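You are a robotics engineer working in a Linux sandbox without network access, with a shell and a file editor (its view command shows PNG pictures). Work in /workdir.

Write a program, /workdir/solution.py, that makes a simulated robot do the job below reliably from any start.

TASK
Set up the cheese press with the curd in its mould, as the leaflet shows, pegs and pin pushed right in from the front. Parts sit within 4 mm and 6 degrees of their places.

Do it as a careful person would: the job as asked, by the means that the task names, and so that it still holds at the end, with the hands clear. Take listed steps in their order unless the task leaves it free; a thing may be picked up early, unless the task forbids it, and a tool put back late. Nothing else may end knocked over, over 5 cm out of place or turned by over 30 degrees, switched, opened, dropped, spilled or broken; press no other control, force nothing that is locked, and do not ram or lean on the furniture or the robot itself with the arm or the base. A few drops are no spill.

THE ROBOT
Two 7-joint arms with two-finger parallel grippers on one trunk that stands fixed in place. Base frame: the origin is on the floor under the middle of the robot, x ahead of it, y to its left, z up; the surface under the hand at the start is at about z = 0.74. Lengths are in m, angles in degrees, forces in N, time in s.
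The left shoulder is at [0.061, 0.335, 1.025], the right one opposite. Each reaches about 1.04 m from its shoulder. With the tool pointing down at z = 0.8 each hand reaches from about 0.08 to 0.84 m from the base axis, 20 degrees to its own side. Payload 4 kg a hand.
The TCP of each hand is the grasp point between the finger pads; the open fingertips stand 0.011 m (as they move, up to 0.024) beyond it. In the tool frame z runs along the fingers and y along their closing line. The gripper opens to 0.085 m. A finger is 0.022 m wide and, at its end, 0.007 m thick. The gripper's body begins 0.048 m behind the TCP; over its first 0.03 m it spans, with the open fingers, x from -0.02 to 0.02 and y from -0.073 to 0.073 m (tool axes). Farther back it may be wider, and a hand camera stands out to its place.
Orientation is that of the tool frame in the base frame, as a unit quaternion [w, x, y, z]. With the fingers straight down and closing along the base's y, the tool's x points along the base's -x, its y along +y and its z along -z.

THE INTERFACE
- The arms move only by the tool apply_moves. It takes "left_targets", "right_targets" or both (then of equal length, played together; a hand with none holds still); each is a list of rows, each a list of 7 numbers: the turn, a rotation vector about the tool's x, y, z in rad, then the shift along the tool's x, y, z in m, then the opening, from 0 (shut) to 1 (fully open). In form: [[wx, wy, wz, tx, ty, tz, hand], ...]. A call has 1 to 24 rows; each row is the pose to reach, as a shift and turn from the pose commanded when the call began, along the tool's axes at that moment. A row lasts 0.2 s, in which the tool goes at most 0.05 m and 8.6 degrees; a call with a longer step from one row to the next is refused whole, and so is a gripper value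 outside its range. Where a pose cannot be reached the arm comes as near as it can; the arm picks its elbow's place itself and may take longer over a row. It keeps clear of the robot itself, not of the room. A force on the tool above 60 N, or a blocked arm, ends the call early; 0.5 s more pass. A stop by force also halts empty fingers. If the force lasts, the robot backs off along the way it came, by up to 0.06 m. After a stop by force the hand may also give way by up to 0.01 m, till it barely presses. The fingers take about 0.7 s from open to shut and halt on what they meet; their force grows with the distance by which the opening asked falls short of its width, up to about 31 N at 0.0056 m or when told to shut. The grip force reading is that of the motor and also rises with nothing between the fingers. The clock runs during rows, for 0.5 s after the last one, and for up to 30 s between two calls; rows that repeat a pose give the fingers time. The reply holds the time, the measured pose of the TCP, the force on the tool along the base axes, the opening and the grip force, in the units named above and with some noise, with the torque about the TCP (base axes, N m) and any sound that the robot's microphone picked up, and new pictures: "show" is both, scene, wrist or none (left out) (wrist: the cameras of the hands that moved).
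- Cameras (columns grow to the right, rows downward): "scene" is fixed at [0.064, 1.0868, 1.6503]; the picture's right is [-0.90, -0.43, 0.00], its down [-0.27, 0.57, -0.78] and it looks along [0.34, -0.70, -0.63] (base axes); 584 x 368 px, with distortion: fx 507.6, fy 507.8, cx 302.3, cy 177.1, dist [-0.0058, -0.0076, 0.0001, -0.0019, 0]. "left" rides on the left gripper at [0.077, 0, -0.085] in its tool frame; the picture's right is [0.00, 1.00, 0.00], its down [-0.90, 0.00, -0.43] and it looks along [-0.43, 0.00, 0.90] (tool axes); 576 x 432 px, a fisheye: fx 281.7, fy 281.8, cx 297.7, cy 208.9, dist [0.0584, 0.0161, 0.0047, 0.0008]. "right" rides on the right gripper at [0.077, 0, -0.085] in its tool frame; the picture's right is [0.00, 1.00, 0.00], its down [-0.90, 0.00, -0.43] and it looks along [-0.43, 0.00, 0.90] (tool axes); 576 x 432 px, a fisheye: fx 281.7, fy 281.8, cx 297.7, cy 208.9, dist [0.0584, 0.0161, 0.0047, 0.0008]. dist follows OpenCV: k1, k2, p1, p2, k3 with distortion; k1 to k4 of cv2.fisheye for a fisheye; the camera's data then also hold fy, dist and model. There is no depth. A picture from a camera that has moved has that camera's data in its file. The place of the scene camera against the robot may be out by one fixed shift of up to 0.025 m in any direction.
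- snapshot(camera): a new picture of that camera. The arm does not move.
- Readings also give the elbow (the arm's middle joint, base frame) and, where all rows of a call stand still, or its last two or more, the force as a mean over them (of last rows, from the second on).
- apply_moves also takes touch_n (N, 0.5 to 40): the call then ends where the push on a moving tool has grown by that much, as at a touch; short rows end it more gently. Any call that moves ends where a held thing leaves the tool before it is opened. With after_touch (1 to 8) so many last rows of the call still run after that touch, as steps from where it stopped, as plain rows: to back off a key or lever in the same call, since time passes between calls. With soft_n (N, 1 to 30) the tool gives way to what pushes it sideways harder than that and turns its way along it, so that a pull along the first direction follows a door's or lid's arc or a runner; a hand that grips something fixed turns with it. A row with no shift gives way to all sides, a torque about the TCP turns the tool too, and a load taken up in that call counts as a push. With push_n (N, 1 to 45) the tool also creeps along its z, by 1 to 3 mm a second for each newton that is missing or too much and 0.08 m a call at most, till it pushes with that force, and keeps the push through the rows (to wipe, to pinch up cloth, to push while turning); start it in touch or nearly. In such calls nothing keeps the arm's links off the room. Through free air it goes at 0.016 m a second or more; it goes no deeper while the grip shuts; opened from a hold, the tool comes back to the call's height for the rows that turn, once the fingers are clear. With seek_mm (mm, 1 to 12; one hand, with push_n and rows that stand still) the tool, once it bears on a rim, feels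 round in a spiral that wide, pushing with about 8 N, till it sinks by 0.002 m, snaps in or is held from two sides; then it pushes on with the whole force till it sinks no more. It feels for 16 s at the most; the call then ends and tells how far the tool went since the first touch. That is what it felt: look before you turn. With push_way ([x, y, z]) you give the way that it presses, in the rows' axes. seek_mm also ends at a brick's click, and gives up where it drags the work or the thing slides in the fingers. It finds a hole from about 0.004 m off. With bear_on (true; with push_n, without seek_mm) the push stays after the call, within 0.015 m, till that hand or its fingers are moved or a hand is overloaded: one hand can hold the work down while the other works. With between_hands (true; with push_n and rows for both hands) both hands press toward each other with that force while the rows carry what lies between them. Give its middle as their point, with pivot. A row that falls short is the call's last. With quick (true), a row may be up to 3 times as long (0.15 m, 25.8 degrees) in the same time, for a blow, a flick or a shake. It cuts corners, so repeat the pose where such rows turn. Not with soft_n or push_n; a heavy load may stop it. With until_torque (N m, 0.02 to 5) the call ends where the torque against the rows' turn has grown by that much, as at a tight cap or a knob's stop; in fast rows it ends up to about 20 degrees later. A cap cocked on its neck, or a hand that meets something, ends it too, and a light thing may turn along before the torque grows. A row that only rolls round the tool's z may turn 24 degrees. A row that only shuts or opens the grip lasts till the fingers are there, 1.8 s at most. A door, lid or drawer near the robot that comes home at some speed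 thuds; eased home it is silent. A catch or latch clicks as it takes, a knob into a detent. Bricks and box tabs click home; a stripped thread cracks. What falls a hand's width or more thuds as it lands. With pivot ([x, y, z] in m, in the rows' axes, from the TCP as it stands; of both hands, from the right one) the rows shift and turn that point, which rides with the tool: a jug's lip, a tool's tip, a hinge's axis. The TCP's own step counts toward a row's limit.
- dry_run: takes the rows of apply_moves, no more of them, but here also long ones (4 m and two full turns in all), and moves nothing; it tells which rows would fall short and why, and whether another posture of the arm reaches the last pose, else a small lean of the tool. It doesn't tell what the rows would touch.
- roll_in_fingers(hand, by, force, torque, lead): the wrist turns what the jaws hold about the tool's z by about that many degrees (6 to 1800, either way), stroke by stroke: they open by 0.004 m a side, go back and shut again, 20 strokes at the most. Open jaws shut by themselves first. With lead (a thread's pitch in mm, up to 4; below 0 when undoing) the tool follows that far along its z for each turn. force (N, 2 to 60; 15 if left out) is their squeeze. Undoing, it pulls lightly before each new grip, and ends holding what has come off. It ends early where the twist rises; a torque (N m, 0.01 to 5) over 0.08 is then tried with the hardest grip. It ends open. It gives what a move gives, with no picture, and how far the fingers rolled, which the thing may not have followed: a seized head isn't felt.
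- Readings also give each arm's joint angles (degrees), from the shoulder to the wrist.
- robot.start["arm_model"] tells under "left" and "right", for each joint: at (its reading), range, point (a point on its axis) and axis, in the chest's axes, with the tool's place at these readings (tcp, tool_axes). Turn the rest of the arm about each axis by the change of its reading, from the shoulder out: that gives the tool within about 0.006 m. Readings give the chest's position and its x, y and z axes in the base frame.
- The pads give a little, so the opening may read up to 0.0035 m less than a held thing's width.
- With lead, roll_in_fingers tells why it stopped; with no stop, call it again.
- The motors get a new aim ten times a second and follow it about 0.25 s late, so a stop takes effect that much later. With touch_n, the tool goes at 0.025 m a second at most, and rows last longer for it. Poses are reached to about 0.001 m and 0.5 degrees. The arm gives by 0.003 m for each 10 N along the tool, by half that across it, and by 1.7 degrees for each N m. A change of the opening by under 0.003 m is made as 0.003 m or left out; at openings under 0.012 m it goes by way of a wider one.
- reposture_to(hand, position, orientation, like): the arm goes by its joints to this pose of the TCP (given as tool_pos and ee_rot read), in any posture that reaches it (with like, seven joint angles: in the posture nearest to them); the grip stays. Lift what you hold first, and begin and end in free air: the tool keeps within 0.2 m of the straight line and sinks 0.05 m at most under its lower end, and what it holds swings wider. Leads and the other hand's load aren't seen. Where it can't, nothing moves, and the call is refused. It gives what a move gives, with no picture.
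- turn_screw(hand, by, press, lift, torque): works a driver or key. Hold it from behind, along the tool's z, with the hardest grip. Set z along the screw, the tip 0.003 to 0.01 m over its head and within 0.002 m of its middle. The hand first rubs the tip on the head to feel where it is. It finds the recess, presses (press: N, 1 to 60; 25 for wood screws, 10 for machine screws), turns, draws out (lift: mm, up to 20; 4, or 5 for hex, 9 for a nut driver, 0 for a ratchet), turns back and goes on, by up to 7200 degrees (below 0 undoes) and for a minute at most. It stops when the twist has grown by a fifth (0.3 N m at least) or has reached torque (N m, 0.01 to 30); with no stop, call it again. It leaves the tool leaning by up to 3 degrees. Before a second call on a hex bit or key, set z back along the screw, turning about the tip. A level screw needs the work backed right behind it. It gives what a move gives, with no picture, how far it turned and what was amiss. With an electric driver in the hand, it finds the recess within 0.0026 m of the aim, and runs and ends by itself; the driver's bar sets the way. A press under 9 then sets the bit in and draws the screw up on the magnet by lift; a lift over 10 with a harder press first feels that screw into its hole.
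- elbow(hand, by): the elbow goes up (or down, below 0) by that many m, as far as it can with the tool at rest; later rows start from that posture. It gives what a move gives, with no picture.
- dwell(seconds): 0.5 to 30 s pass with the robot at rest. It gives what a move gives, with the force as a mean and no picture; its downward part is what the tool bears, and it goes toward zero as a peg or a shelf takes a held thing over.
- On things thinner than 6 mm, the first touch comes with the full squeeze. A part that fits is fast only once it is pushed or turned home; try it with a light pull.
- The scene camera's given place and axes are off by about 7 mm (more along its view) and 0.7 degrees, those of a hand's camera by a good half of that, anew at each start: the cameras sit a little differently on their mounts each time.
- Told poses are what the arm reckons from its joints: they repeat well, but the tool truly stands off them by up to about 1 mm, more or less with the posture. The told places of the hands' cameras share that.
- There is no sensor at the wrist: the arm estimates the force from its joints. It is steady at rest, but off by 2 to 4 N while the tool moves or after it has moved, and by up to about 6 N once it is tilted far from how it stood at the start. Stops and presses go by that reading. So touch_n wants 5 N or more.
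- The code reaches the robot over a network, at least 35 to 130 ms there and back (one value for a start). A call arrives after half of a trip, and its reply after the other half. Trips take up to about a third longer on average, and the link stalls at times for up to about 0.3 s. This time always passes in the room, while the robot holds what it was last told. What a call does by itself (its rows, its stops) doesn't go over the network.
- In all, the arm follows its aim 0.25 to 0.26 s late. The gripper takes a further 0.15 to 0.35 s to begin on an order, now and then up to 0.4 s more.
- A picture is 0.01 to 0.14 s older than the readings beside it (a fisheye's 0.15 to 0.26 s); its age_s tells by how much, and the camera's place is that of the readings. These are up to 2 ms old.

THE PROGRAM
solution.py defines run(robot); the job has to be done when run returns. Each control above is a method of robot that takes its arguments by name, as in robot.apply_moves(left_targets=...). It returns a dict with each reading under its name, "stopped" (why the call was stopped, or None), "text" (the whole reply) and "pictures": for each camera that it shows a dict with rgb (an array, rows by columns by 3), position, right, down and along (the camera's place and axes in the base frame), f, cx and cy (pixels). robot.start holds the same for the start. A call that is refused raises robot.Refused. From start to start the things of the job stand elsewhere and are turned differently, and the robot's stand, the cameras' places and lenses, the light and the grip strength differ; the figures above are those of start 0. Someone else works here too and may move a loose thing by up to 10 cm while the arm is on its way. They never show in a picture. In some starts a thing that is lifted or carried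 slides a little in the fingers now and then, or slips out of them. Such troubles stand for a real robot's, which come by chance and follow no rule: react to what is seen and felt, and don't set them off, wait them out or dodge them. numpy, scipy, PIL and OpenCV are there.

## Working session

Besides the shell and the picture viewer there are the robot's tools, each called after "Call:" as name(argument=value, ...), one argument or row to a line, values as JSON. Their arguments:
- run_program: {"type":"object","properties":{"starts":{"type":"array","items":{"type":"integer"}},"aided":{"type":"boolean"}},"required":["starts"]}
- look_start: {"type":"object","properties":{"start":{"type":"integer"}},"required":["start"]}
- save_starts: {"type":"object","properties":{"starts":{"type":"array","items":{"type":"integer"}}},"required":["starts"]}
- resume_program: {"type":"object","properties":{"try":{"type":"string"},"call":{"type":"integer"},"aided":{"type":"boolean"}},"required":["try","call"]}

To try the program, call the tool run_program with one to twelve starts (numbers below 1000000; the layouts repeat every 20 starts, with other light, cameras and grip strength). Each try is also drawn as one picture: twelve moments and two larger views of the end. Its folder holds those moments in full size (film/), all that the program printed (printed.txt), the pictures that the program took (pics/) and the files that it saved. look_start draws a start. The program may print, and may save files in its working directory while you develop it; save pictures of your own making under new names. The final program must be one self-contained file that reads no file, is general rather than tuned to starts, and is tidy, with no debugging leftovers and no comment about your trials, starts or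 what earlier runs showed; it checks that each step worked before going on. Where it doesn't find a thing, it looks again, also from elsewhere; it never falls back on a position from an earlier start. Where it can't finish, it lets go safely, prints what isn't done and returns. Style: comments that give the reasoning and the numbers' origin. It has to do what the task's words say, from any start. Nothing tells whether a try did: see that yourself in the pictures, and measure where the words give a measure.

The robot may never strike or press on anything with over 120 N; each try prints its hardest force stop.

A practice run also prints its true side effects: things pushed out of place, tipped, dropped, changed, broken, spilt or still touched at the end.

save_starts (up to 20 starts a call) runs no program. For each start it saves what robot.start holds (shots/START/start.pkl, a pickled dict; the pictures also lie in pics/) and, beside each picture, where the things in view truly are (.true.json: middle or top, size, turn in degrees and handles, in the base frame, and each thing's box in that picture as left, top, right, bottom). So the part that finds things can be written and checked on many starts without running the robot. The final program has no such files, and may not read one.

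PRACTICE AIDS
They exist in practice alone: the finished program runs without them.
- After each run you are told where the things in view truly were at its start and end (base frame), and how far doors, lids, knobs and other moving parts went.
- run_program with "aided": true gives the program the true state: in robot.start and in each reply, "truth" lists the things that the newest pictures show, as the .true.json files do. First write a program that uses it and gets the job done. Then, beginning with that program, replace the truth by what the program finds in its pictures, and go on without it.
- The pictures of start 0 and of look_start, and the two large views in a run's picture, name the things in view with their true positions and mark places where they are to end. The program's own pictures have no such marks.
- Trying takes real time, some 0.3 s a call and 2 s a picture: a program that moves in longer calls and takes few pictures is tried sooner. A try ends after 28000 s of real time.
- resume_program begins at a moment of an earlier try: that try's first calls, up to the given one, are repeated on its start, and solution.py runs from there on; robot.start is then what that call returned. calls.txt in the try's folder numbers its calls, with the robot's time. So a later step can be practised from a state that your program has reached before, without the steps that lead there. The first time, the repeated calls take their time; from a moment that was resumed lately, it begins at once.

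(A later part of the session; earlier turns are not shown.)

```bash
cd /workdir && cat src/e_arm.py src/f_bench.py
```

```text
# ---------------------------------------------------------------- moving

class Trouble(Exception):
    """A step didn't go as planned; the message says how."""


class NoWay(Trouble):
    """No way was found to make a move; nothing has moved."""


UPPER_ARM, FOREARM, WRIST_TO_TCP = 0.4208, 0.3143, 0.3095      # from the robot's arm model


def swing_and_yaw(T):
    """A tool orientation as its lean from straight down (rotation vector) and its yaw."""
    swing = unit(np.cross(-UP, T[:3, 2])) * np.radians(angle_between(-UP, T[:3, 2]))
    return swing, heading((spin(-swing) @ T)[:3, 1]) - 90


def between(A, B, laps=0, step=0.04, turn_step=7.5, least=0):
    """Poses from A (left out) to B, in steps that one row may take. `laps` adds whole turns."""
    (swing_a, yaw_a), (swing_b, yaw_b) = swing_and_yaw(A), swing_and_yaw(B)
    yaw = (yaw_b - yaw_a + 180) % 360 - 180 + 360 * laps
    angle = abs(yaw) + np.degrees(length(swing_b - swing_a))
    n = int(max(gap(A, B)[0] / step, angle / turn_step, least)) + 1
    return [shift(*(A + s * (B - A))[:3, 3]) @ spin(swing_a + s * (swing_b - swing_a))
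            @ turn("z", yaw_a + s * yaw) @ DOWN for s in np.arange(1, n + 1) / n]


class Arm:
    """One arm: its reach, its latest readings and the calls that move it."""

    def __init__(self, robot, side):
        self.robot, self.side = robot, side
        self.sign = 1 if side == "left" else -1
        self.shoulder = np.add(robot.start["chest position"], robot.start["arm_model"][side]["point"][1])
        self.hand, self.mount = Body(), Body(T=MOUNT)
        self.home = shift(0.36, 0.52 * self.sign, 1.12) @ turn("z", 180) @ DOWN    # above the table's near corner
        self.held = self.hold = self.grasp = None      # the part in the hand, its pose there, and the Grasp
        self.read(robot.start)
        self.aim, self.opening = self.hand.T, self.width

    def read(self, reply):
        w, x, y, z = reply[self.side + "_ee_rot"]
        self.hand.T = shift(*reply[self.side + "_tool_pos"]) @ spin(Rotation.from_quat([x, y, z, w]).as_rotvec())
        self.width = reply[self.side + "_grip_width"] / MM
        self.force = np.array(reply[self.side + "_force"])
        self.last_joint = self.sign * reply[self.side + "_joint angles"][6]
        self.reply = reply

    def joints(self, T):
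        """For tool poses: where the elbow and the wrist are, with the elbow up."""
        wrist = T[..., :3, 3] - WRIST_TO_TCP * T[..., :3, 2]
        span, line = length(wrist - self.shoulder)[..., None], unit(wrist - self.shoulder)
        along = (UPPER_ARM ** 2 - FOREARM ** 2 + span ** 2) / (2 * span)
        rise = np.sqrt(np.maximum(UPPER_ARM ** 2 - along ** 2, 0)) * unit(UP - line * line[..., 2:])
        return self.shoulder + along * line + rise, wrist

    def bones(self, T):
        """For tool poses: points along the arm's middle, from the shoulder to the palm."""
        elbow, wrist = self.joints(T)
        ends = 0 * elbow + self.shoulder, elbow, wrist, T[..., :3, 3] - 0.1 * T[..., :3, 2]
        return np.concatenate([np.linspace(a, b, 8, axis=-2) for a, b in zip(ends, ends[1:])], axis=-2)

    def posture(self, T):
        """For tool poses: the wrist's span from the shoulder, and its three angles."""
        x, y, z, _ = np.moveaxis(T[..., :3, :], -1, 0)
        elbow, wrist = self.joints(T)
        reach, hinge = wrist - self.shoulder, np.cross(wrist - elbow, z)
        roll = np.degrees(np.arctan2(-dot(hinge, x), -dot(hinge, y)))
        return length(reach), angle_between(np.cross(UP, reach), hinge), angle_between(wrist - elbow, z), roll

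    def strain(self, T):
        """0 for a pose well inside the joints' ranges, 1 at the usable limit, more beyond."""
        span, sideways, bend, roll = self.posture(T)
        # The limits: a span of 0.243 to 0.735 m, 117 degrees of bend, 175 of roll.
        # Near no bend the wrist is singular.
        return np.max([0 * span, (span - 0.64) / 0.086, (0.32 - span) / 0.06, (bend - 95) / 18, (30 - bend) / 20,
                       (sideways - 90) / 40, (abs(roll) - 140) / 29], axis=0)

    def can_follow(self, poses):
        """Whether a path stays in reach, and the last joint never has to pass its end."""
        span, _, bend, roll = self.posture(np.array([self.aim, *poses]))
        roll = abs(np.degrees(np.unwrap(np.radians([self.last_joint, *roll]))))
        return (within(np.c_[span, bend][1:], (min(0.25, span[0]), 6), (max(0.731, span[0]), max(116, bend[0]))).all()
                and roll[2:].max() < max(176, roll[1] + 8) and roll[-1] < 176)

    def rows(self, poses):
        rows, last = [], np.zeros(3)
        for T in poses:
            six = twist(inv(self.aim) @ T)
            # Past half a turn, the rotation vector has to keep growing instead of flipping over.
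            last = min(six[3:], six[3:] - 2 * np.pi * unit(six[3:]), key=lambda v: length(v - last))
            rows.append([*map(float, last), *map(float, six[:3]), min(self.opening / OPEN, 1.0)])
        return rows

    def robot_agrees(self, poses):
        """Asks the robot, which also knows where its own body and its other arm are."""
        picked = [poses[int(k)] for k in np.unique(np.linspace(0, len(poses) - 1, 24).round())]
        try:
            return "fall short" not in self.robot.dry_run(**{self.side + "_targets": self.rows(picked)})["text"]
        except self.robot.Refused:
            return False

    def follow(self, poses, **options):
        """Runs through the poses; returns why the robot stopped, or None."""
        while poses:
            chunk, poses = poses[:22], poses[22:]
            self.read(self.robot.apply_moves(**{self.side + "_targets": self.rows(chunk)}, **options))
            stopped = self.reply["stopped"]
            distance, angle = gap(self.hand.T, chunk[-1])
            if not stopped and (distance > 0.012 or angle > 4):
                stopped = "the arm fell short"
            self.aim = self.hand.T if stopped else chunk[-1]
            if stopped:
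                return stopped
        return None

    def move(self, T, step=0.02, **options):
        """Goes straight to a pose, `step` a row; returns whether the hand was stopped short of it."""
        stopped = self.follow(between(self.aim, T, step=step, turn_step=5), **options)
        if stopped and "left the tool" in stopped:     # the next look tells whether it really did
            stopped = self.follow(between(self.aim, T, step=step, turn_step=5), **options)
        return bool(stopped)

    def withdraw(self, direction, T):
        """Goes straight along `direction` until it is level with the pose T."""
        distance = (T - self.aim)[:3, 3] @ direction
        if distance > MM:
            self.move(moved(self.aim, direction * distance), 0.006)

    def unwind(self):
        """Goes home by the joints, into the posture that `posture` reckons with."""
        # On the way the hand may sink by 0.05 m; from this height it still clears the press.
        self.move(moved(self.aim, UP * max(1.1 - self.aim[2, 3], 0)))
        x, y, z, w = Rotation.from_matrix(self.home[:3, :3]).as_quat()
        with suppress(self.robot.Refused):
            self.read(self.robot.reposture_to(hand=self.side, position=self.home[:3, 3].tolist(),
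                                              orientation=[w, x, y, z], like=[-20, 5, 10, 88, 0, 87, 34]))
        self.aim = self.hand.T

    def set_fingers(self, opening):
        self.opening = float(np.clip(opening, 0, OPEN))
        self.follow([self.aim] * 2)

    def look(self):
        """A picture, taken once the arm has settled: it is up to 0.26 s older than the readings."""
        self.follow([self.aim] * 3, show="wrist")
        view = View(self.reply["pictures"][self.side], self)
        self.aim = self.hand.T = view.tool           # later moves count from where the hand really is
        return view


# ---------------------------------------------------------------- keeping clear

TIGHT, ROOMY = 6 * MM, 20 * MM                 # the least gap allowed, and the gap kept when passing
ROBOT_X = 0.15                                 # the arms' columns and the mast end about here


class Room:
    """What a moving hand could run into, as a cloud of points."""

    def __init__(self, bodies):
        self.points = np.vstack([carry(b.world, b.shape.skin) for b in bodies])

    def gap(self, shape, T, table=True):
        corners = carry(T, shape.corners)
        low, high = corners.min(axis=0), corners.max(axis=0)
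        near = self.points[within(self.points, low - ROOMY, high + ROOMY)]
        least = shape.distances(carry(inv(T), near), ROOMY).min(initial=ROOMY)
        return min(least, max(low[2] - TABLE_Z, 0)) if table else least

    @cached_property
    def spots(self):
        """Spots (x, y) in the middle of the table, the roomiest first and a hand's width apart."""
        grid = np.array(list(itertools.product(np.arange(0.36, 0.67, 0.03), np.arange(-0.42, 0.43, 0.03))))
        space, kept = cKDTree(self.points[:, :2]).query(grid)[0], []
        for k in np.argsort(-space):
            if space[k] > 0.04 and all(length(grid[k] - spot) > 0.085 for spot in kept):
                kept.append(grid[k])
        return kept

    def round_hand(self, T, opening, held=None):
        """The gap round a hand. Fingertips and the held part are known exactly, so they count 5 mm more."""
        tips, rest = hand_shapes(round(opening))
        gaps = [self.gap(tips, T, table=False) + 5 * MM, self.gap(rest, T)]
        if held:
            gaps += [self.gap(held.shape, T @ held.T) + 5 * MM,
                     carry(T @ held.T, held.shape.corners)[:, 0].min() - ROBOT_X]
        return min(gaps)


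def routes(arm, A, B):
    """Paths from A to B: up, across and down, turning either way round. The low and direct ones
    come first, then those that bulge out toward the middle of the arm's space, or anywhere."""
    def raised(T, height):
        T = moved(T, UP * max(height - T[2, 3], 0))
        inward = unit((arm.shoulder - T[:3, 3] + WRIST_TO_TCP * T[:3, 2]) * (1, 1, 0))
        return moved(T, 1.2 * inward * max(arm.posture(T)[0] - 0.725, 0))    # draw in where the arm is too short

    chance, middle = np.random.default_rng(0), np.array([0.45, 0.25 * arm.sign, 1.15])
    heights = np.arange(min(A[2, 3], B[2, 3]), 1.2, 0.025)
    plans = [(h, h, middle, share) for share in (0, 0.6) for h in heights]
    plans += [(*chance.choice(heights, 2), middle + chance.uniform(-1, 1, 3) * (0.2, 0.3, 0.15), 1) for _ in range(150)]
    step = 0.03 if arm.held else 0.04
    for up, down, via, share in plans:
        A2, B2 = raised(A, up), raised(B, down)
        aside = share * (via - (A2 + B2)[:3, 3] / 2)
        for laps in (0, 1, -1):
            across = between(A2, B2, laps, step / (1 + share), least=int(length(aside) * 160))
            across = [moved(T, aside * np.sin(np.pi * (k + 1) / len(across))) for k, T in enumerate(across)]
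            # The arm lags behind its aim; a repeated pose keeps it from cutting the corner.
            yield between(A, A2, 0, step) + [A2] + across + [B2] + between(B2, B, 0, step)


def viewpoint(target, distance, yaw, tilt):
    """The tool pose that shows `target` in the upper part of the picture, clear of the fingers."""
    T = turn("z", yaw) @ turn("y", tilt) @ DOWN
    sight = T @ MOUNT @ turn("x", 12)
    return moved(T, np.asarray(target) - sight[:3, 3] - distance * sight[:3, 2])


# ---------------------------------------------------------------- the workplace

# Large and distinct things are sought first; what is found is masked out for the rest.
SEARCH_ORDER = [FRAME, LEAFLET, LEVER, BAR, LINER, CUP, FOLLOWER, CURD, SAUCER, MOULD, LARGE, PAN,
                PLUNGER, SMALL, PIN, *PEGS]
# Spots (x, y), with the hand's yaw and tilt, that cover the left half of the table; mirrored for the right.
STATIONS = (0.40, 0.44, 70, 10), (0.52, 0.08, 90, 22), (0.66, 0.2, 180, 25), (0.54, 0.3, 270, 2)
SECOND_STATIONS = (0.33, 0.15, 40, 5), (0.62, 0.48, 150, 20), (0.36, 0.35, 220, 10), (0.6, 0.0, 300, -5)


class Bench:
    """The two arms, and where everything is believed to be."""

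    def __init__(self, robot):
        self.arms = [Arm(robot, side) for side in HANDS]
        self.things = {}
        self.last_seen = np.array([0.5, 0, TABLE_Z])    # where a missing part is sought first
        self.first_views = [View(robot.start["pictures"][arm.side], arm) for arm in self.arms]

    def other(self, arm):
        return self.arms[arm is self.arms[0]]

    def bodies(self, *but):
        return [b for b in self.things.values() if b not in but]

    def room(self, arm, *but, alone=False):
        """Everything in the way of an arm; `alone` leaves out the other hand, which will make way."""
        other = self.other(arm)
        hand = [Body(shape, parent=other.hand) for shape in hand_shapes(round(other.width))]
        bodies = self.bodies(arm.held, *but) + ([] if alone else hand)
        return Room(bodies or [Body(PADS)])

    def travel(self, arm, goal):
        """Moves through free air by the first route that is in reach and clear of everything."""
        room, start = self.room(arm), arm.aim
        opening = max(arm.width, arm.opening)
        floor = min(TIGHT, *(room.round_hand(T, opening, arm.held) for T in (start, goal))) - 0.5 * MM

        def clear(T):
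            # Straight above either end a narrow gap will do; further out it has to be wide.
            away = min(length((T - end)[:2, 3]) + gap(T, end)[1] * 1.5 * MM for end in (start, goal))
            return room.round_hand(T, opening, arm.held) >= min(floor + 0.3 * away, ROOMY)

        usable = (poses for poses in routes(arm, start, goal) if arm.can_follow(poses) and all(map(clear, poses)))
        for poses in itertools.islice(usable, 8):
            if len(poses) < 8 or arm.robot_agrees(poses):
                stopped = arm.follow(poses)
                if stopped:
                    raise Trouble(f"the {arm.side} arm was stopped on its way: {stopped}")
                return
        raise NoWay(f"the {arm.side} arm has no clear way")

    def park(self, arm):
        if gap(arm.aim, arm.home)[0] > 0.01:
            self.travel(arm, arm.home)

    def look_at(self, target, count=2):
        """Close pictures of a spot from different sides, taken by a free hand."""
        poses = np.array([viewpoint(target, distance, yaw, tilt) for distance in (0.24, 0.32)
                          for tilt in (0, 20) for yaw in range(0, 360, 30)])
        free = [arm for arm in self.arms if not arm.held]
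        arm, views = min(free, key=lambda arm: arm.strain(poses).clip(0, 1).sum()), []
        self.park(self.other(arm))
        room, strains = self.room(arm), arm.strain(poses)
        for k in np.argsort(strains.round(1), kind="stable"):
            if (len(views) < count and strains[k] < 1 and all(gap(poses[k], view.tool)[1] > 70 for view in views)
                    and room.round_hand(poses[k], OPEN) >= ROOMY):
                with suppress(NoWay):
                    self.travel(arm, poses[k])
                    views.append(arm.look())
        return views

    def look_round(self, stations):
        views = []
        for arm in self.arms[::-1]:
            self.park(self.other(arm))
            for x, y, yaw, tilt in stations:
                with suppress(NoWay):
                    self.travel(arm, viewpoint((x, y * arm.sign, TABLE_Z), 0.43, yaw * arm.sign, tilt))
                    views.append(arm.look())
        return views

    def calibrate(self, views):
        """Finds how the cameras really sit: by the open pads, which are fixed to the hand, and by
        the frame, which has to stay in one place as the hands turn round it."""
        frame, sightings = self.things.get(FRAME), []
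        for arm in self.arms:
            own, pads = [v for v in views if v.hand is arm.hand], Body(PADS, parent=arm.hand)
            if not frame:
                arm.mount.T = MOUNT
                lock_on(own, pads, spread_in(MOUNT, np.eye(4), spread(13, 13, 20)))
                arm.mount.T, pads.T = inv(pads.T) @ MOUNT, np.eye(4)
            sightings += [(v, b) for v in own for b in (pads, frame) if b]
        loose = {arm.mount: spread(4, 4, 6, 0.5, 0.5, 0.5) for arm in self.arms}
        priors = dict.fromkeys(loose, MOUNT)
        fit(sightings, {**loose, frame: on_table(frame, 10, 3, 0.3)} if frame else loose, priors=priors)

    def survey(self):
        """Finds everything on the table, looking again from elsewhere for what is missing."""
        for arm in self.arms:
            arm.unwind()
        views = self.first_views + self.look_round(STATIONS)
        self.calibrate(views)
        for stations in (SECOND_STATIONS, STATIONS, None):
            for kind in SEARCH_ORDER:
                body = kind not in self.things and find(views, kind, self.bodies())
                if body:
                    self.things[kind] = body
                    if kind is FRAME:
                        self.calibrate(views)
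            missing = [kind.name for kind in SEARCH_ORDER if kind not in self.things and kind is not SAUCER]
            if not missing or not stations:
                break
            print("Looking again for:", ", ".join(missing))
            views = views[-8:] + self.look_round(stations)
        if FRAME not in self.things:
            raise Trouble("the frame is nowhere to be seen")
```

```bash
cd /workdir && cat src/g_plan.py
```

```text
# ---------------------------------------------------------------- choosing hand and grasp
# Costs have no unit: 1 stands for a little strain, lean or crowding; inf means that it can't be done.

class Place:
    """Where a part is to go: its seat on another body or, with `on` None, a pose on the table."""

    def __init__(self, kind, on, T):
        self.kind, self.on, self.T = kind, on, T
        if on:
            self.own_way, self.travel, self.rim, self.push = kind.way, kind.travel * MM, kind.rim * MM, kind.push * MM
        else:
            heights = carry(T, kind.shape.corners)[:, 2]
            self.own_way, self.travel, self.push = -T[2, :3], np.ptp(heights) + 10 * MM, MM
            self.rim = TABLE_Z + MM - T[2, 3]
        self.standoff = self.travel + 12 * MM          # leaves room for a part that has slid in the fingers

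    @property
    def world(self):
        return self.on.world @ self.T if self.on else self.T

    @property
    def way(self):
        return self.world[:3, :3] @ self.own_way

    def tool(self, held, back):
        """The tool pose at which a held part is `back` short of its place."""
        return moved(self.world @ inv(held.T), -self.way * back)

    def drop(self, in_part, width):
        """How far short of its place a part has to be let go, if the hand is at `in_part` on it."""
        return np.maximum(self.rim - lowest_tip(in_part, width, -self.own_way), 0)


def lowest_tip(T, width, up=UP):
    """For tool poses: the height of the fingertips' lowest corner along `up`."""
    x, y, z, tcp = np.moveaxis(up @ T[..., :3, :], -1, 0)
    return tcp + (tip_reach(width) * z - PAD * abs(x) - width / 2 * abs(y)) * MM


def approach_opening(width):
    return min(width + 16, OPEN)


def release_opening(width):
    return min(width + 9, OPEN)


def hover_height(body, T):
    """How far above a grasp the fingertips clear the part, with a good view of it."""
    skin = carry(body.world, body.shape.skin)
    top = skin[length(skin[:, :2] - T[:2, 3]) < 0.07, 2].max()
    return max(top - lowest_tip(T, OPEN) + 25 * MM, 45 * MM)


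def easiest(arm, room, poses, back, opening, extra, limit):
    """The cost and the index of the easiest of several tool poses, if that is under `limit`.
    The hand comes from above to the pose shifted by `back`, then goes straight in."""
    strain = np.maximum(arm.strain(poses), arm.strain(shift(*back) @ poses))
    turning = angle_between(poses[:, :3, 0], arm.aim[:3, 0])
    usable = (strain < 1) & (angle_between(poses[:, :3, 2], -UP) < 65)
    costs = np.where(usable, extra + 3 * strain ** 2 + turning / 500 + 6 * abs(poses[:, 2, 1]), np.inf)
    path = ([back * s for s in np.linspace(0, 1, int(length(back) / 0.018) + 2)]
            + [back + UP * h for h in (0.025, 0.05, 0.08, 0.12)])
    best = np.inf, None
    for k in np.argsort(costs):
        crowding = 0
        for offset in path:
            if costs[k] + crowding >= limit:
                break
            space = room.round_hand(moved(poses[k], offset), opening)
            crowding = max(crowding, 2.5 * ((ROOMY - space) / (ROOMY - TIGHT)) ** 2 if space >= TIGHT else np.inf)
        if costs[k] + crowding < limit:
            best = limit, _ = costs[k] + crowding, k
    return best


def easiest_pick(arm, room, body, grasp, limit=np.inf):
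    """The cost of a grasp, and which of the part's `alike` turns it is best made at."""
    poses = body.world @ body.kind.alike @ grasp.T
    lowest = lowest_tip(poses, grasp.width)
    back = UP * hover_height(body, poses[poses[:, 2, 2].argmin()])
    return easiest(arm, room, poses, back, approach_opening(grasp.width),
                   np.where(lowest > TABLE_Z + 0.8 * MM, 0, np.inf), limit)


def easiest_put(arm, room, place, in_part, width, limit=np.inf):
    """The same for putting a part that is held at `in_part`. A fall costs too."""
    in_part = place.kind.alike @ in_part
    drops = place.drop(in_part, width)
    poses = place.world @ in_part
    poses[:, :3, 3] -= np.outer(drops, place.way)
    needless = np.maximum(drops - max(place.rim - 9 * MM, 0), 0)
    back = -place.way * (place.standoff - drops[poses[:, 2, 2].argmin()])
    return easiest(arm, room, poses, back, release_opening(width),
                   np.where(needless < 15 * MM, needless / (4 * MM), np.inf), limit)


ASIDE = PAD + 4.5      # mm: a pad this far off a peg's axis still meets its head, but not its tip


def clamp(kind, width, lean, flip, aside):
    """The tool pose, in the frame of a peg's seat, with one pad on the backing and the other `width`
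    in front of it. `aside` moves the pads down and sideways, off the peg's axis."""
    base = at(kind.backing - width / 2) @ turn("z", 90)
    x, _, z = carry(turn("y", -lean), (-np.sign(lean) * aside, 0, 0))
    return Grasp(width, x, z, lean, flip, 9, base).T


def easiest_clamp(seat, width, room, arms):
    """The arm, lean and flip for squeezing a peg home from an opening of `width`."""
    kind = seat.kind

    def cost(arm, lean, flip, limit):
        poses = [(seat.world @ clamp(kind, w, lean, flip, aside), w) for aside, w in ((0, width), (ASIDE, kind.span))]
        return sum(easiest(arm, room, T[None], -0.05 * T[:3, 2], release_opening(w), 0, limit)[0] for T, w in poses)

    return cheapest([(abs(lean) / 25, arm, lean, flip) for lean in (20, -20, 35, -35, 50, -50)
                     for arm in arms for flip in BOTH_WAYS], cost)


def cheapest(options, extra, limit=np.inf):
    """The option (cost, ...) that costs least with extra(..., limit) added; `options` are sorted."""
    best = (np.inf,) + (None,) * (len(options[0]) - 1 if options else 1)
    for cost, *rest in options:
        if cost >= limit:
            break
        total = cost + extra(*rest, limit - cost)
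        if total < limit:
            best, limit = (total, *rest), total
    return best


def table_places(body, room):
    """Ways to lay a part down clear of everything else, with a cost for not being upright."""
    kind = body.kind
    here = [] if body.parent else [carry(body.T, kind.shape.middle)[:2]]
    for spot, rest in itertools.product(here + room.spots, kind.rests):
        centred = moved(rest, carry(rest, kind.shape.middle) * (-1, -1, 0))
        for yaw in [0] if kind.stands(rest) else range(0, 360, 30):
            T = shift(*spot, TABLE_Z) @ turn("z", yaw) @ centred
            if (within(carry(T, kind.shape.corners), (0.27, -0.56), (0.74, 0.56)).all()
                    and room.gap(kind.shape, T, table=False) > 12 * MM):
                yield angle_between(rest[:3, 2], UP) / 30, Place(kind, None, T)


RELAY = 3.0            # the cost of laying a part down on the way, to take it anew


def next_move(body, seat, room, arms, final_arms):
    """The arm, the grasp and the place for a part's next move: to its seat if one of `final_arms`
    can do that well, else to a place on the table from where it can."""
    def rated(arms, cost):
        options = [(grasp.cost / 2 + cost(arm, grasp)[0], arm, grasp) for arm in arms for grasp in body.kind.grasps]
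        return sorted((o for o in options if o[0] < np.inf), key=lambda o: o[0])

    picks = rated(arms, lambda arm, grasp: easiest_pick(arm, room, body, grasp))
    puts = rated(final_arms, lambda arm, grasp: easiest_put(arm, room, seat, grasp.T, grasp.width))
    if not picks or not puts:
        raise NoWay(f"no hand can get at the {body.kind.name}" + ("'s place" if picks else ""))
    put_costs = {(arm, grasp): cost for cost, arm, grasp in puts}
    best = *cheapest(picks, lambda arm, grasp, _: put_costs.get((arm, grasp), np.inf)), seat
    least = picks[0][0] + RELAY + puts[0][0]
    for tipping, place in table_places(body, room) if best[0] > least + 0.5 else ():
        laid, spare = Body(body.shape, place.T, None, body.kind), best[0] - RELAY
        onward = cheapest(puts, lambda arm, grasp, limit: easiest_pick(arm, room, laid, grasp, limit)[0],
                          spare - picks[0][0])[0]
        # A part that lies upside down needs two relays; the first one only has to bring it nearer to upright.
        if tipping < angle_between(body.world[:3, 2], UP) / 30 - 1:
            onward = min(onward, 30 + tipping)
        cost, arm, grasp = cheapest(
            picks, lambda arm, grasp, limit: easiest_put(arm, room, place, grasp.T, grasp.width, limit)[0],
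            spare - onward if onward < np.inf else 0)
        if arm:
            best = cost + RELAY + onward, arm, grasp, place
        if best[0] < least + 0.5:
            break
    if best[1] is None:
        raise NoWay(f"no hand can take the {body.kind.name} to its place")
    return best[1:]
```

```bash
cd /workdir && cat src/h_skill.py src/i_run.py; cat hooks/creep.py hooks/log.py hooks/few.py; cat build.py mkresume.py
```

```text
# ---------------------------------------------------------------- keeping track of things

class Watcher(Bench):
    """Keeps the believed poses up to date from each new picture."""

    def place_of(self, kind):
        return Place(kind, next(b for k, b in self.things.items() if k.name == kind.on), kind.seat)

    def track(self, views, body):
        """Brings the pose of a loose thing up to date; False if it is no longer about there."""
        others, before = self.bodies(body), body.T
        if refit(views, body, on_table(body, 2, 2, 0.7), on_table(body, 8, 10), others) > SURE:
            return True
        body.T = before
        middle = carry(before, body.shape.middle)[:2]
        found = find(views, body.kind, [b for b in others if body not in b.chain()],
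                     np.array([middle - 0.14, middle + 0.14]))
        if found:
            body.T = found.T
        return bool(found)

    def look(self, arm):
        """Takes a picture, and follows up on anything near that somebody has moved."""
        view = arm.look()
        for body in self.bodies(self.things.get(LEAFLET)):
            if (not body.parent and length(carry(view.pose_of(body), body.shape.middle)) < 0.2 + body.shape.radius
                    and view.shown(body, self.bodies()) > 0.5 and support([view], body, self.bodies(body)) < 0.25):
                self.track([view], body)
        return view

    def refit_press(self, views, on):
        """Refits the frame, and the part on it that takes the next one, as these pictures show them."""
        frame = self.things[FRAME]
        frame.T = shift(*frame.T[:2, 3], TABLE_Z) @ turn("z", heading(frame.T[:3, 0]))
        refit(views, frame, spread(1, 1, 0.7, 0.03, 0.03, 0.08), spread(6, 6, 0, 0, 0, 3), self.bodies(frame))
        if on is not frame:
            doubt = spread(*on.kind.play[:5], 0 if on.kind.round else on.kind.play[5])
            fit([(view, on) for view in views], {on: doubt}, self.bodies(on), (4, 3, 2, 2))

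    def check_hold(self, arm, view, hidden=False):
        """Finds how the part sits in the fingers now. A part that is partly `hidden` may match poorly."""
        body, others = arm.held, self.bodies(arm.held)

        def attempt(span, doubt):
            body.T = arm.hold
            if span is not None:
                lock_on([view], body, spread_in(np.eye(4), body.T, span), others)
            fit([(view, body)], {body: spread_in(np.eye(4), body.T, doubt)}, others, (4, 3, 2, 2))
            return support([view], body, others), body.T

        # One picture tells little about depth, so the simplest story that fits it is believed:
        # the part has stayed, or has slid along the fingers, or has moved anyhow between the pads.
        score, T = attempt(None, spread(0.5, 0.2, 0.5, 0.5, 0.7, 0.3))
        for enough, span, doubt in ((0.75, spread(0, 0, 13), spread(0.5, 0.2, 1.5, 0.7, 1, 0.3)),
                                    (SURE, spread(10, 0, 10, 0, 15, 0), spread(2, 0.2, 2, 1, 2, 0.3))):
            if score < enough:
                found = attempt(span, doubt)
                if found[0] > max(score + 0.1, SURE):
                    score, T = found
                    arm.hold = T
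        body.T = T
        if score < 0.3 and arm.width < arm.opening + 1:    # nothing to see, and nothing that halts the fingers
            self.things.pop(body.kind)
            self.last_seen, arm.held = carry(body.world, body.shape.middle), None
            raise Trouble(f"the {body.kind.name} has slipped out of the fingers")
        if score < 0.2 and not hidden:
            raise Trouble(f"the {body.kind.name} has shifted in the fingers")

    def seen_at(self, views, body, place):
        """Whether the pictures show a part at or near its place; it then has the pose that they show."""
        body.T, body.parent, others = place.T, place.on, self.bodies(body)
        if not place.on:
            return self.track(views, body)
        self.refit_press(views, place.on)
        if body.kind.backing:                          # it may stand out by any amount
            body.T = place.T @ at(-14)
            lock_on(views, body, spread(16, 0.5, 0.5), others)
        if body.kind is CURD:                          # it has no sharp edges, and no room to sit askew
            return paint(views, body, others, TAN) > 0.3
        about = np.where(abs(place.own_way) * (body.kind.round or body.kind.alike is SQUARE), 0, 1)
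        return (refit(views, body, spread(1, 1, 1, *about), spread(5, 5, 5, *5 * about), others) > 0.35
                and paint(views, body, others) > 0.08)

    def is_home(self, kind):
        """Whether a part was last seen in its seat, well within the 4 mm and 6 degrees allowed."""
        body = self.things.get(kind)
        if not body or not body.parent or not body.parent.kind:
            return False
        return any(length(carry(body.T, body.shape.middle) - carry(kind.seat @ s, body.shape.middle)) < 2.5 * MM
                   and gap(body.T, kind.seat @ s)[1] < 4 for s in kind.alike)

    def search(self, kind):
        """Looks for a part that isn't where it should be: in its seat, near where it was last seen,
        then all over the table. It may lie on the frame's base, and any way up."""
        seat, views = self.place_of(kind), []
        self.things.pop(kind, None)
        frame, below = self.things[FRAME], (*self.last_seen[:2], TABLE_Z)
        for look in (lambda: self.look_at(below), lambda: self.look_at(seat.world[:3, 3]),
                     lambda: self.look_round(STATIONS), lambda: self.look_round(SECOND_STATIONS)):
            views += look()
            body = Body(kind.shape, kind=kind)
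            if not self.seen_at(views, body, seat):
                body = (find(views, kind, self.bodies(), rests=kind.rests)
                        or find(views, kind, self.bodies(frame), rests=[at(z=BASE_Z) @ rest for rest in kind.rests]))
            if body:
                self.things[kind] = body
                return
        raise Trouble(f"the {kind.name} is nowhere to be seen")


# ---------------------------------------------------------------- taking and putting

TOUCH = 7.0            # N: the force reading wanders by up to 4 N while the arm moves
NUDGES = (0, 0), (0, 1.2), (0, -1.2), (1.2, 0), (-1.2, 0)      # mm across the way in, tried when a part sticks


class Fitter(Watcher):
    """Takes parts and puts them in place, looking before and after each move that matters."""

    def hover(self, arm, body, grasp):
        """Brings the open hand above a part, wherever that is by now; returns the grasp's pose on it."""
        for _ in range(4):
            _, k = easiest_pick(arm, self.room(arm, body), body, grasp)
            if k is None:
                raise NoWay(f"the {arm.side} hand can't get at the {body.kind.name}")
            in_part = body.kind.alike[k] @ grasp.T
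            T = body.world @ in_part
            self.travel(arm, moved(T, UP * hover_height(body, T)))
            view = self.look(arm)
            if body.parent:
                self.refit_press([view], body)
            elif not self.track([view], body):
                self.last_seen = self.things.pop(body.kind).T[:3, 3]
                raise Trouble(f"the {body.kind.name} is no longer where it was")
            if gap(T, body.world @ in_part)[0] < 0.008:
                return in_part, view
        raise Trouble(f"the {body.kind.name} doesn't stay in one place")

    def take(self, arm, body, grasp):
        """Grips a part and lifts it; one that sits askew in the press is drawn out the way it went in."""
        self.park(self.other(arm))
        arm.set_fingers(approach_opening(grasp.width))
        in_part, view = self.hover(arm, body, grasp)
        T = body.world @ in_part
        above = moved(T, UP * hover_height(body, T))
        seat = body.parent and self.place_of(body.kind)
        arm.move(above)
        try:
            stopped = arm.move(T, 0.004, touch_n=TOUCH)
            views, others = [view, arm.look()], self.bodies(body)
            fit([(v, body) for v in views], {body: on_table(body, 1.5, 1.5, 0.7)}, others, (3, 2, 2))
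            if stopped or support(views[1:], body, others) < 0.3:
                raise Trouble(f"the fingers didn't get round the {body.kind.name}")
            arm.move(body.world @ in_part)
            self.grip(arm, body, grasp, in_part)
            if seat:
                arm.withdraw(-seat.way, moved(T, -seat.way * seat.standoff))
        finally:
            arm.withdraw(UP, above)
        self.check_hold(arm, arm.look())

    def grip(self, arm, body, grasp, in_part):
        if body.kind is CURD:
            # It pushes back by about 0.65 N for each mm under 50.5. 2 N carry its 75 g with a good
            # margin and leave no dent. The fingers make no steps under 3 mm, so each try starts wider.
            for opening in (48.5, 47.5):
                arm.set_fingers(56)
                arm.set_fingers(opening)
                if arm.reply[arm.side + "_grasp_force"] > 1.7:
                    break
            body.shape = curd_shape(arm.width)
        else:
            arm.set_fingers(grasp.width - 8)           # 5.6 mm short gives the full force
            if not -5 < arm.width - grasp.width < 3:
                width = arm.width
                arm.set_fingers(approach_opening(grasp.width))
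                raise Trouble(f"the fingers closed to {width:.0f} mm on the {body.kind.name}")
        # The pads centre and square the part; along them it stays where it was.
        error = twist(inv(body.world @ in_part) @ arm.hand.T) * (1, 0, 1, 0, 1, 0)
        body.T, body.parent = inv(grasp.T @ untwist(error)), arm.hand
        arm.held, arm.hold, arm.grasp = body, body.T, grasp

    def sight(self, arm, place, hidden=False):
        """One picture of both the held part and its place, so that the camera's own errors cancel."""
        view = self.look(arm)
        self.check_hold(arm, view, hidden)
        if place.on:
            self.refit_press([view], place.on)

    def bring(self, arm, place):
        """Carries the held part to where its way in begins; returns the place, turned to suit the hand."""
        body = arm.held
        for _ in range(4):
            _, k = easiest_put(arm, self.room(arm), place, inv(body.T), arm.grasp.width)
            if k is None:
                raise NoWay(f"the {arm.side} hand can't bring the {body.kind.name} to its place")
            turned = Place(body.kind, place.on, place.T @ body.kind.alike[k])
            self.travel(arm, turned.tool(body, turned.standoff))
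            self.sight(arm, turned)
            if gap(arm.aim, turned.tool(body, turned.standoff))[0] < 0.01:
                return turned
        raise Trouble(f"the {body.kind.name} can't be lined up")

    def insert(self, arm, place, nudge):
        """Lines the held part up by sight and slides it in; returns whether it got there."""
        body = arm.held
        side = unit(np.cross(place.way, UP if abs(place.way[2]) < 0.5 else place.world[:3, 0]))
        aside = np.array(nudge) * MM @ [side, np.cross(side, place.way)]
        for _ in range(3 if place.on else 0):
            arm.move(place.tool(body, place.travel))
            self.sight(arm, place)
            if gap(arm.aim, place.tool(body, place.travel))[0] < 1.2 * MM:
                break
        arm.move(moved(place.tool(body, place.travel), aside))
        tight = place.on and body.kind.backing
        for _ in range(2):                             # a second time if the part has slid back on the way
            end = place.drop(inv(body.T), arm.grasp.width) or -place.push
            stopped = arm.move(moved(place.tool(body, end), aside), 0.001 if tight else 0.002, touch_n=TOUCH)
            self.sight(arm, place, hidden=True)
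            short = (place.tool(body, max(end, 0)) - arm.hand.T)[:3, 3] @ place.way
            if stopped or tight or short < 2 * MM:
                break
        if tight and short >= 4 * MM:
            # It has either missed the hole or bound early. A light pull tells: then the press comes along.
            arm.move(moved(arm.aim, -place.way * 5 * MM), 0.002)
            self.sight(arm, place, hidden=True)
            short = (place.tool(body, end) - arm.hand.T)[:3, 3] @ place.way
            return short < 8 * MM
        # After a touch the hand gives way by about 1.5 mm; a part that sits on a rim is 5 mm short or more.
        return short < 4 * MM

    def put(self, arm, place):
        """Puts the held part in its place, lets go and looks where it really is."""
        body, place = arm.held, self.bring(arm, place)
        outside = place.tool(body, place.standoff)
        try:
            for nudge in NUDGES if place.on else NUDGES[:1]:
                if self.insert(arm, place, nudge):
                    break
                arm.withdraw(-place.way, place.tool(body, place.travel))
            else:
                raise Trouble(f"the {body.kind.name} doesn't go in")
            arm.set_fingers(release_opening(arm.grasp.width))
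            body.shape, body.T, body.parent, arm.held = body.kind.shape, place.T, place.on, None
        finally:
            arm.withdraw(-place.way, outside)
        self.confirm(arm, body, place, sure=not body.kind.backing)

    def confirm(self, arm, body, place, sure=True):
        """Looks where a part has come to rest, and from two more sides if that isn't as expected."""
        views = [arm.look()]
        if not self.seen_at(views, body, place) or (sure and place.on and not self.is_home(body.kind)):
            if not self.seen_at(views + self.look_at(place.world[:3, 3]), body, place):
                self.last_seen = self.things.pop(body.kind).world[:3, 3]
                raise Trouble(f"the {body.kind.name} isn't where it was put")

    def squeeze_home(self, body):
        """Pegs and pin take 10 N or so, and the press tips over at 8 N. So they are not pushed: the
        fingers span the head and the back of the press, and squeeze."""
        kind, seat = body.kind, self.place_of(body.kind)
        width = kind.span - (inv(seat.T) @ body.T)[0, 3] / MM
        # First squarely, until its tip meets the back pad; then beside the tip.
        stages = (0, np.ptp(kind.shape.corners[:, 0]) / MM), (ASIDE, kind.span)
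        _, arm, lean, flip = easiest_clamp(seat, width, self.room(self.arms[0], body, alone=True), self.arms)
        if not arm:
            raise NoWay(f"no hand can span the {kind.name}")
        self.park(self.other(arm))
        arm.set_fingers(width + 12)
        T = seat.world @ clamp(kind, width, lean, flip, 0)
        self.travel(arm, moved(T, -0.05 * T[:3, 2]))
        self.refit_press([self.look(arm)], seat.on)
        try:
            for aside, least in stages:
                if arm.move(seat.world @ clamp(kind, width, lean, flip, aside), 0.004, touch_n=TOUCH):
                    raise Trouble(f"the fingers didn't get round the {kind.name}")
                # The fingers close on their middle, so the hand follows by half of each step.
                gain = np.inf
                while gain > 0.7 and width > least - 2:
                    arm.opening = width - 10
                    arm.follow([seat.world @ clamp(kind, max(width - 4, least), lean, flip, aside)] * 5)
                    gain, width = width - arm.width, arm.width
                arm.set_fingers(width + 12)
                self.refit_press([arm.look()], seat.on)
        finally:
            arm.withdraw(-T[:3, 2], moved(T, -0.05 * T[:3, 2]))
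        self.confirm(arm, body, seat)

    def set_down(self, arm):
        """Frees a hand by laying its part on the table."""
        body, room = arm.held, self.room(arm)
        self.check_hold(arm, arm.look(), hidden=True)
        _, place = cheapest(
            sorted(table_places(body, room), key=lambda option: option[0]),
            lambda place, limit: easiest_put(arm, room, place, inv(body.T), arm.grasp.width, limit)[0])
        if not place:
            raise NoWay(f"there is no room to lay the {body.kind.name} down")
        self.put(arm, place)

    def advance(self, kind):
        """One move that brings a part nearer to its seat, or into it."""
        for arm in self.arms:
            if arm.held:
                self.set_down(arm)
        if kind not in self.things:
            return self.search(kind)
        body = self.things[kind]
        if body.parent and kind.backing:
            return self.squeeze_home(body)
        arm, grasp, place = next_move(body, self.place_of(kind), self.room(self.arms[0], body, alone=True),
                                      self.arms, self.arms)
        self.take(arm, body, grasp)
        self.put(arm, place)

    def fit_part(self, kind):
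        for _ in range(8):
            try:
                self.advance(kind)
            except Trouble as trouble:
                print(f"Trying again: {trouble}.")
            if self.is_home(kind):
                return
        raise Trouble(f"the {kind.name} couldn't be fitted")


def run(robot):
    fitter = Fitter(robot)
    fitter.survey()
    for kind in STEPS:
        fitter.fit_part(kind)
    for arm in fitter.arms:
        fitter.park(arm)

_ins0 = Fitter.insert
def _creep(self, arm, place, nudge):
    body = arm.held
    if not (place.on and body.kind.backing):
        return _ins0(self, arm, place, nudge)
    B, frame = self.other(arm), self.things[FRAME]
    B.set_fingers(0)
    poses = np.array([frame.world @ at(x, y, BASE_Z + 2) @ turn("z", yaw) @ DOWN @ at(z=-tip_reach(0)) for x in (70,) for y in (-65,) for yaw in range(0, 360, 30)])
    c, k = easiest(B, self.room(B), poses, UP * 0.05, 0, 0, np.inf)
    print('hold', c, k)
    self.travel(B, moved(poses[k], UP * 0.02))
    B.move(poses[k], 0.004, touch_n=7)
    r = B.follow([B.aim] * 10, push_n=40, bear_on=True)
    print(r, B.force, (B.hand.T - poses[k])[:3, 3] * 1e3, B.reply['text'][:300])
    for _ in range(3):
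        arm.move(place.tool(body, place.travel))
        self.sight(arm, place)
        print('on', _six(inv(place.on.kind.seat) @ place.on.T) if place.on.parent else '', end=' ')
        if gap(arm.aim, place.tool(body, place.travel))[0] < 0.5 * MM:
            break
    def step(short):
        arm.follow([place.tool(body, short * MM)] * 2)
        R = place.on.world[:3, :3]
        f = R.T @ arm.force
        print(f"\n{short:.0f}>{(place.tool(body, 0) - arm.hand.T)[:3, 3] @ place.way * 1e3:.1f}", f, arm.reply[B.side + '_force'], [l for l in arm.reply['text'].splitlines() if 'heard' in l] or '', end='')
        return -f[1]
    short = body.kind.travel - 4
    f0 = f = step(short)
    while f - f0 < 24 and short > -8:
        short -= 2
        if body.kind is PIN and short == 34:
            step(35); place.on.T = PINNED; step(35); arm.look()
        f = step(short)
        if short in (24, 10): arm.look()
    arm.look()
    arm.move(place.tool(body, 0)); print(arm.force)
    arm.set_fingers(23)
    B.move(moved(B.aim, UP * 0.05), 0.005); print(B.force, (B.hand.T - B.aim)[:3, 3] * 1e3); B.aim = B.hand.T
    return True
Fitter.insert = _creep


# ======================= development hook: logging and checkpoints
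import pickle, time, traceback, base64, zlib
np.set_printoptions(precision=1, suppress=True, linewidth=200)
_ALL = {k.name: k for k in [FRAME, SAUCER, LEAFLET] + STEPS}
_LOG, _CALLS, _T0 = [], [0], time.time()


def _state(f):
    def pname(p):
        return None if p is None else p.kind.name if p.kind else next(a.side for a in f.arms if a.hand is p)
    return dict(things={k.name: (b.T.copy(), pname(b.parent)) for k, b in f.things.items()},
                arms={a.side: dict(mount=a.mount.T.copy(), hand=a.hand.T.copy(), aim=a.aim.copy(), opening=a.opening,
                                   width=a.width, hold=a.hold, held=a.held and a.held.kind.name,
                                   grasp=a.grasp and dict(a.grasp.__dict__)) for a in f.arms})


def _restore(f, s):
    f.things = {_ALL[n]: Body(_ALL[n].shape, T, None, _ALL[n]) for n, (T, p) in s['things'].items()}
    hands = {a.side: a.hand for a in f.arms}
    for n, (T, p) in s['things'].items():
        f.things[_ALL[n]].parent = hands.get(p) or (f.things[_ALL[p]] if p else None)
    for a in f.arms:
        d = s['arms'][a.side]
        a.mount.T, a.hand.T, a.aim, a.opening, a.width = d['mount'], d['hand'], d['aim'], d['opening'], d['width']
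        a.hold = d.get('hold')
        a.held = d['held'] and f.things[_ALL[d['held']]]
        if d['grasp']:
            a.grasp = Grasp.__new__(Grasp); a.grasp.__dict__.update(d['grasp'])


class _Robot:
    def __init__(self, robot, start):
        self._r, self.start, self.Refused = robot, start, robot.Refused
        self.trace = open('trace.txt', 'w')

    def __getattr__(self, name):
        def call(**kw):
            _CALLS[0] += 1
            r = getattr(self._r, name)(**kw)
            side = 'left' if 'left_targets' in kw else 'right' if 'right_targets' in kw else kw.get('hand')
            if name == 'dry_run':
                if 'fall short' in r['text']:
                    print(_CALLS[0], 'dry', r['text'][:300], file=self.trace)
            elif side:
                rows = kw.get(side + '_targets', [[0] * 7])
                who = '<'.join(fr.name for fr in traceback.extract_stack()[-3:-7:-1])
                print(_CALLS[0], f"t={r['time_s']:.0f}", side[0], who, len(rows), np.array(rows[-1][3:6]) * 1e3,
                      {k: v for k, v in kw.items() if 'targets' not in k} or '', 'pos', np.array(r[side + '_tool_pos']) * 1e3, 'F', r[side + '_force'],
                      'w', round(r[side + '_grip_width'] * 1e3, 1), 'g', r[side + '_grasp_force'], r['stopped'] or '',
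                      [l for l in r['text'].splitlines() if 'sound' in l.lower() or 'hear' in l.lower()] or '', file=self.trace, flush=True)
            return r
        return call


_FITTER = []
_init, _armlook = Fitter.__init__, Arm.look


def _finit(self, robot):
    _init(self, robot); _FITTER.append(self)


def _look(arm):
    f = _FITTER[0]
    if _LOG and 'after' not in _LOG[-1]:
        _LOG[-1]['after'] = _state(f)
    view = _armlook(arm)
    pic = dict(arm.reply['pictures'][arm.side]); pic['rgb'] = cv2.imencode('.png', np.asarray(pic['rgb']))[1]
    _LOG.append(dict(call=_CALLS[0], side=arm.side, pic=pic, before=_state(f), who='<'.join(fr.name for fr in traceback.extract_stack()[-2:-6:-1] if fr.name != 'look'),
                     step=_STEP[0], reply={k: v for k, v in arm.reply.items() if k != 'pictures'}))
    return view


_follow = Arm.follow


def _afollow(arm, poses, **o):
    if _LOG and 'after' not in _LOG[-1]:
        _LOG[-1]['after'] = _state(_FITTER[0])
    return _follow(arm, poses, **o)


_STEP, _MARKS, _fit_part = ['survey'], {}, Fitter.fit_part


def _fit(self, kind, *a):
    _STEP[0] = kind.name
    _MARKS.setdefault(kind.name, (_CALLS[0], _state(self)))
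    print(f'\n[{kind.name} c{_CALLS[0]} L{len(_LOG)}]', end=' ')
    return _fit_part(self, kind, *a)


def _six(T):
    return '(' + ' '.join(f'{v:.1f}' for v in twist(T) * [1e3, 1e3, 1e3, 57.3, 57.3, 57.3]).replace('-0.0', '0').replace('0.0', '0') + ')'


_take, _hold, _seen, _insert = Fitter.take, Watcher.check_hold, Watcher.seen_at, Fitter.insert


def _dtake(self, arm, body, grasp):
    print(f'{arm.side[0]}{body.kind.grasps.index(grasp)}', end=' ')
    return _take(self, arm, body, grasp)


def _dhold(self, arm, view, hidden=False):
    body, before = arm.held, arm.hold
    try:
        _hold(self, arm, view, hidden)
    finally:
        s = support([view], body, self.bodies(body))
        c = np.array([0, 0, 0.012]); D = body.T @ inv(before); D[:3, 3] = carry(D, c) - c
        if arm.hold is not before or s < 0.45 or length(D[:3, 3]) > 0.001:
            print(f"L{len(_LOG) - 1}{'SLID' if arm.hold is not before else 'hold'}{_six(D)}{s:.2f}", end=' ')


def _dseen(self, views, body, place):
    ok = _seen(self, views, body, place)
    o = self.bodies(body)
    print(f"seen{'' if ok else '-NOT'}{_six(inv(place.T) @ body.T)}{support(views, body, o):.2f}/{paint(views, body, o):.2f}", end=' ')
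    return ok


def _dinsert(self, arm, place, nudge):
    ok = _insert(self, arm, place, nudge)
    print(f"in{'' if ok else '-NOT'}:{(place.tool(arm.held, 0) - arm.hand.T)[:3, 3] @ place.way * 1e3:.1f}", end=' ')
    return ok


Fitter.take, Watcher.check_hold, Watcher.seen_at, Fitter.insert = _dtake, _dhold, _dseen, _dinsert
Fitter.__init__, Arm.look, Arm.follow, Fitter.fit_part = _finit, _look, _afollow, _fit
_run = run
RESUME = None


def run(robot):
    start = dict(robot.start)
    if RESUME:
        first, _CALLS[0], name, state = pickle.loads(zlib.decompress(base64.b64decode(RESUME)))
        start = {**first, **start, 'pictures': {s: dict(p, rgb=np.zeros((432, 576, 3), np.uint8)) for s, p in first['pictures'].items()}}
        Fitter.survey = lambda self: _restore(self, state)
        del STEPS[:[k.name for k in STEPS].index(name)]
    try:
        _run(_Robot(robot, start))
    except SystemExit:
        pass
    except Exception:
        print(" < ".join(f"{f.name}:{f.lineno}" for f in traceback.extract_tb(__import__("sys").exc_info()[2])[::-1]))
        print(traceback.format_exc().splitlines()[-1])
    finally:
        if _LOG and 'after' not in _LOG[-1]:
            _LOG[-1]['after'] = _state(_FITTER[0])
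        start['pictures'] = {s: dict(p, rgb=cv2.imencode('.png', np.asarray(p['rgb']))[1]) for s, p in start['pictures'].items() if s != 'scene'}
        pickle.dump(dict(start=start, log=_LOG, marks=_MARKS, end=_state(_FITTER[0])), open('log.pkl', 'wb'))
        print(f'\n[end call {_CALLS[0]} {time.time() - _T0:.0f}s]')

_advance, _N = Fitter.advance, {}
def _few(self, kind):
    _N[kind] = _N.get(kind, 0) + 1
    if _N[kind] > 3:
        raise SystemExit
    return _advance(self, kind)
Fitter.advance = _few
"""python3 build.py [hook.py ...] [-o out]: concatenates src/*.py (and dev hooks) into solution.py"""
import glob, sys
args=sys.argv[1:]; out='solution.py'
if '-o' in args: k=args.index('-o'); out=args[k+1]; del args[k:k+2]
text=''.join(open(f).read() for f in sorted(glob.glob('/workdir/src/*.py'))+args)
compile(text,out,'exec'); open('/workdir/'+out,'w').write(text); print(out,len(text.splitlines()),'lines')
"""python3 mkresume.py RUN 'step name' [hook ...] : builds solution.py to go on from that step of a logged run"""
import sys,pickle,glob,zlib,base64,os
run=sorted(glob.glob(f'/workdir/runs/{sys.argv[1]}*'))[0]; D=pickle.load(open(run+'/log.pkl','rb'))
name=next(k for k in D['marks'] if k.startswith(sys.argv[2])); call,state=D['marks'][name]
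first=dict(D['start'],pictures={s:dict(p,rgb=0) for s,p in D['start']['pictures'].items()})
open('/workdir/hooks/resume.py','w').write(f"\nRESUME = {base64.b64encode(zlib.compress(pickle.dumps((first,call,name,state)))).decode()!r}\n")
os.system('python3 build.py hooks/log.py hooks/resume.py '+' '.join(sys.argv[3:])); print(os.path.basename(run),'call',call)
```

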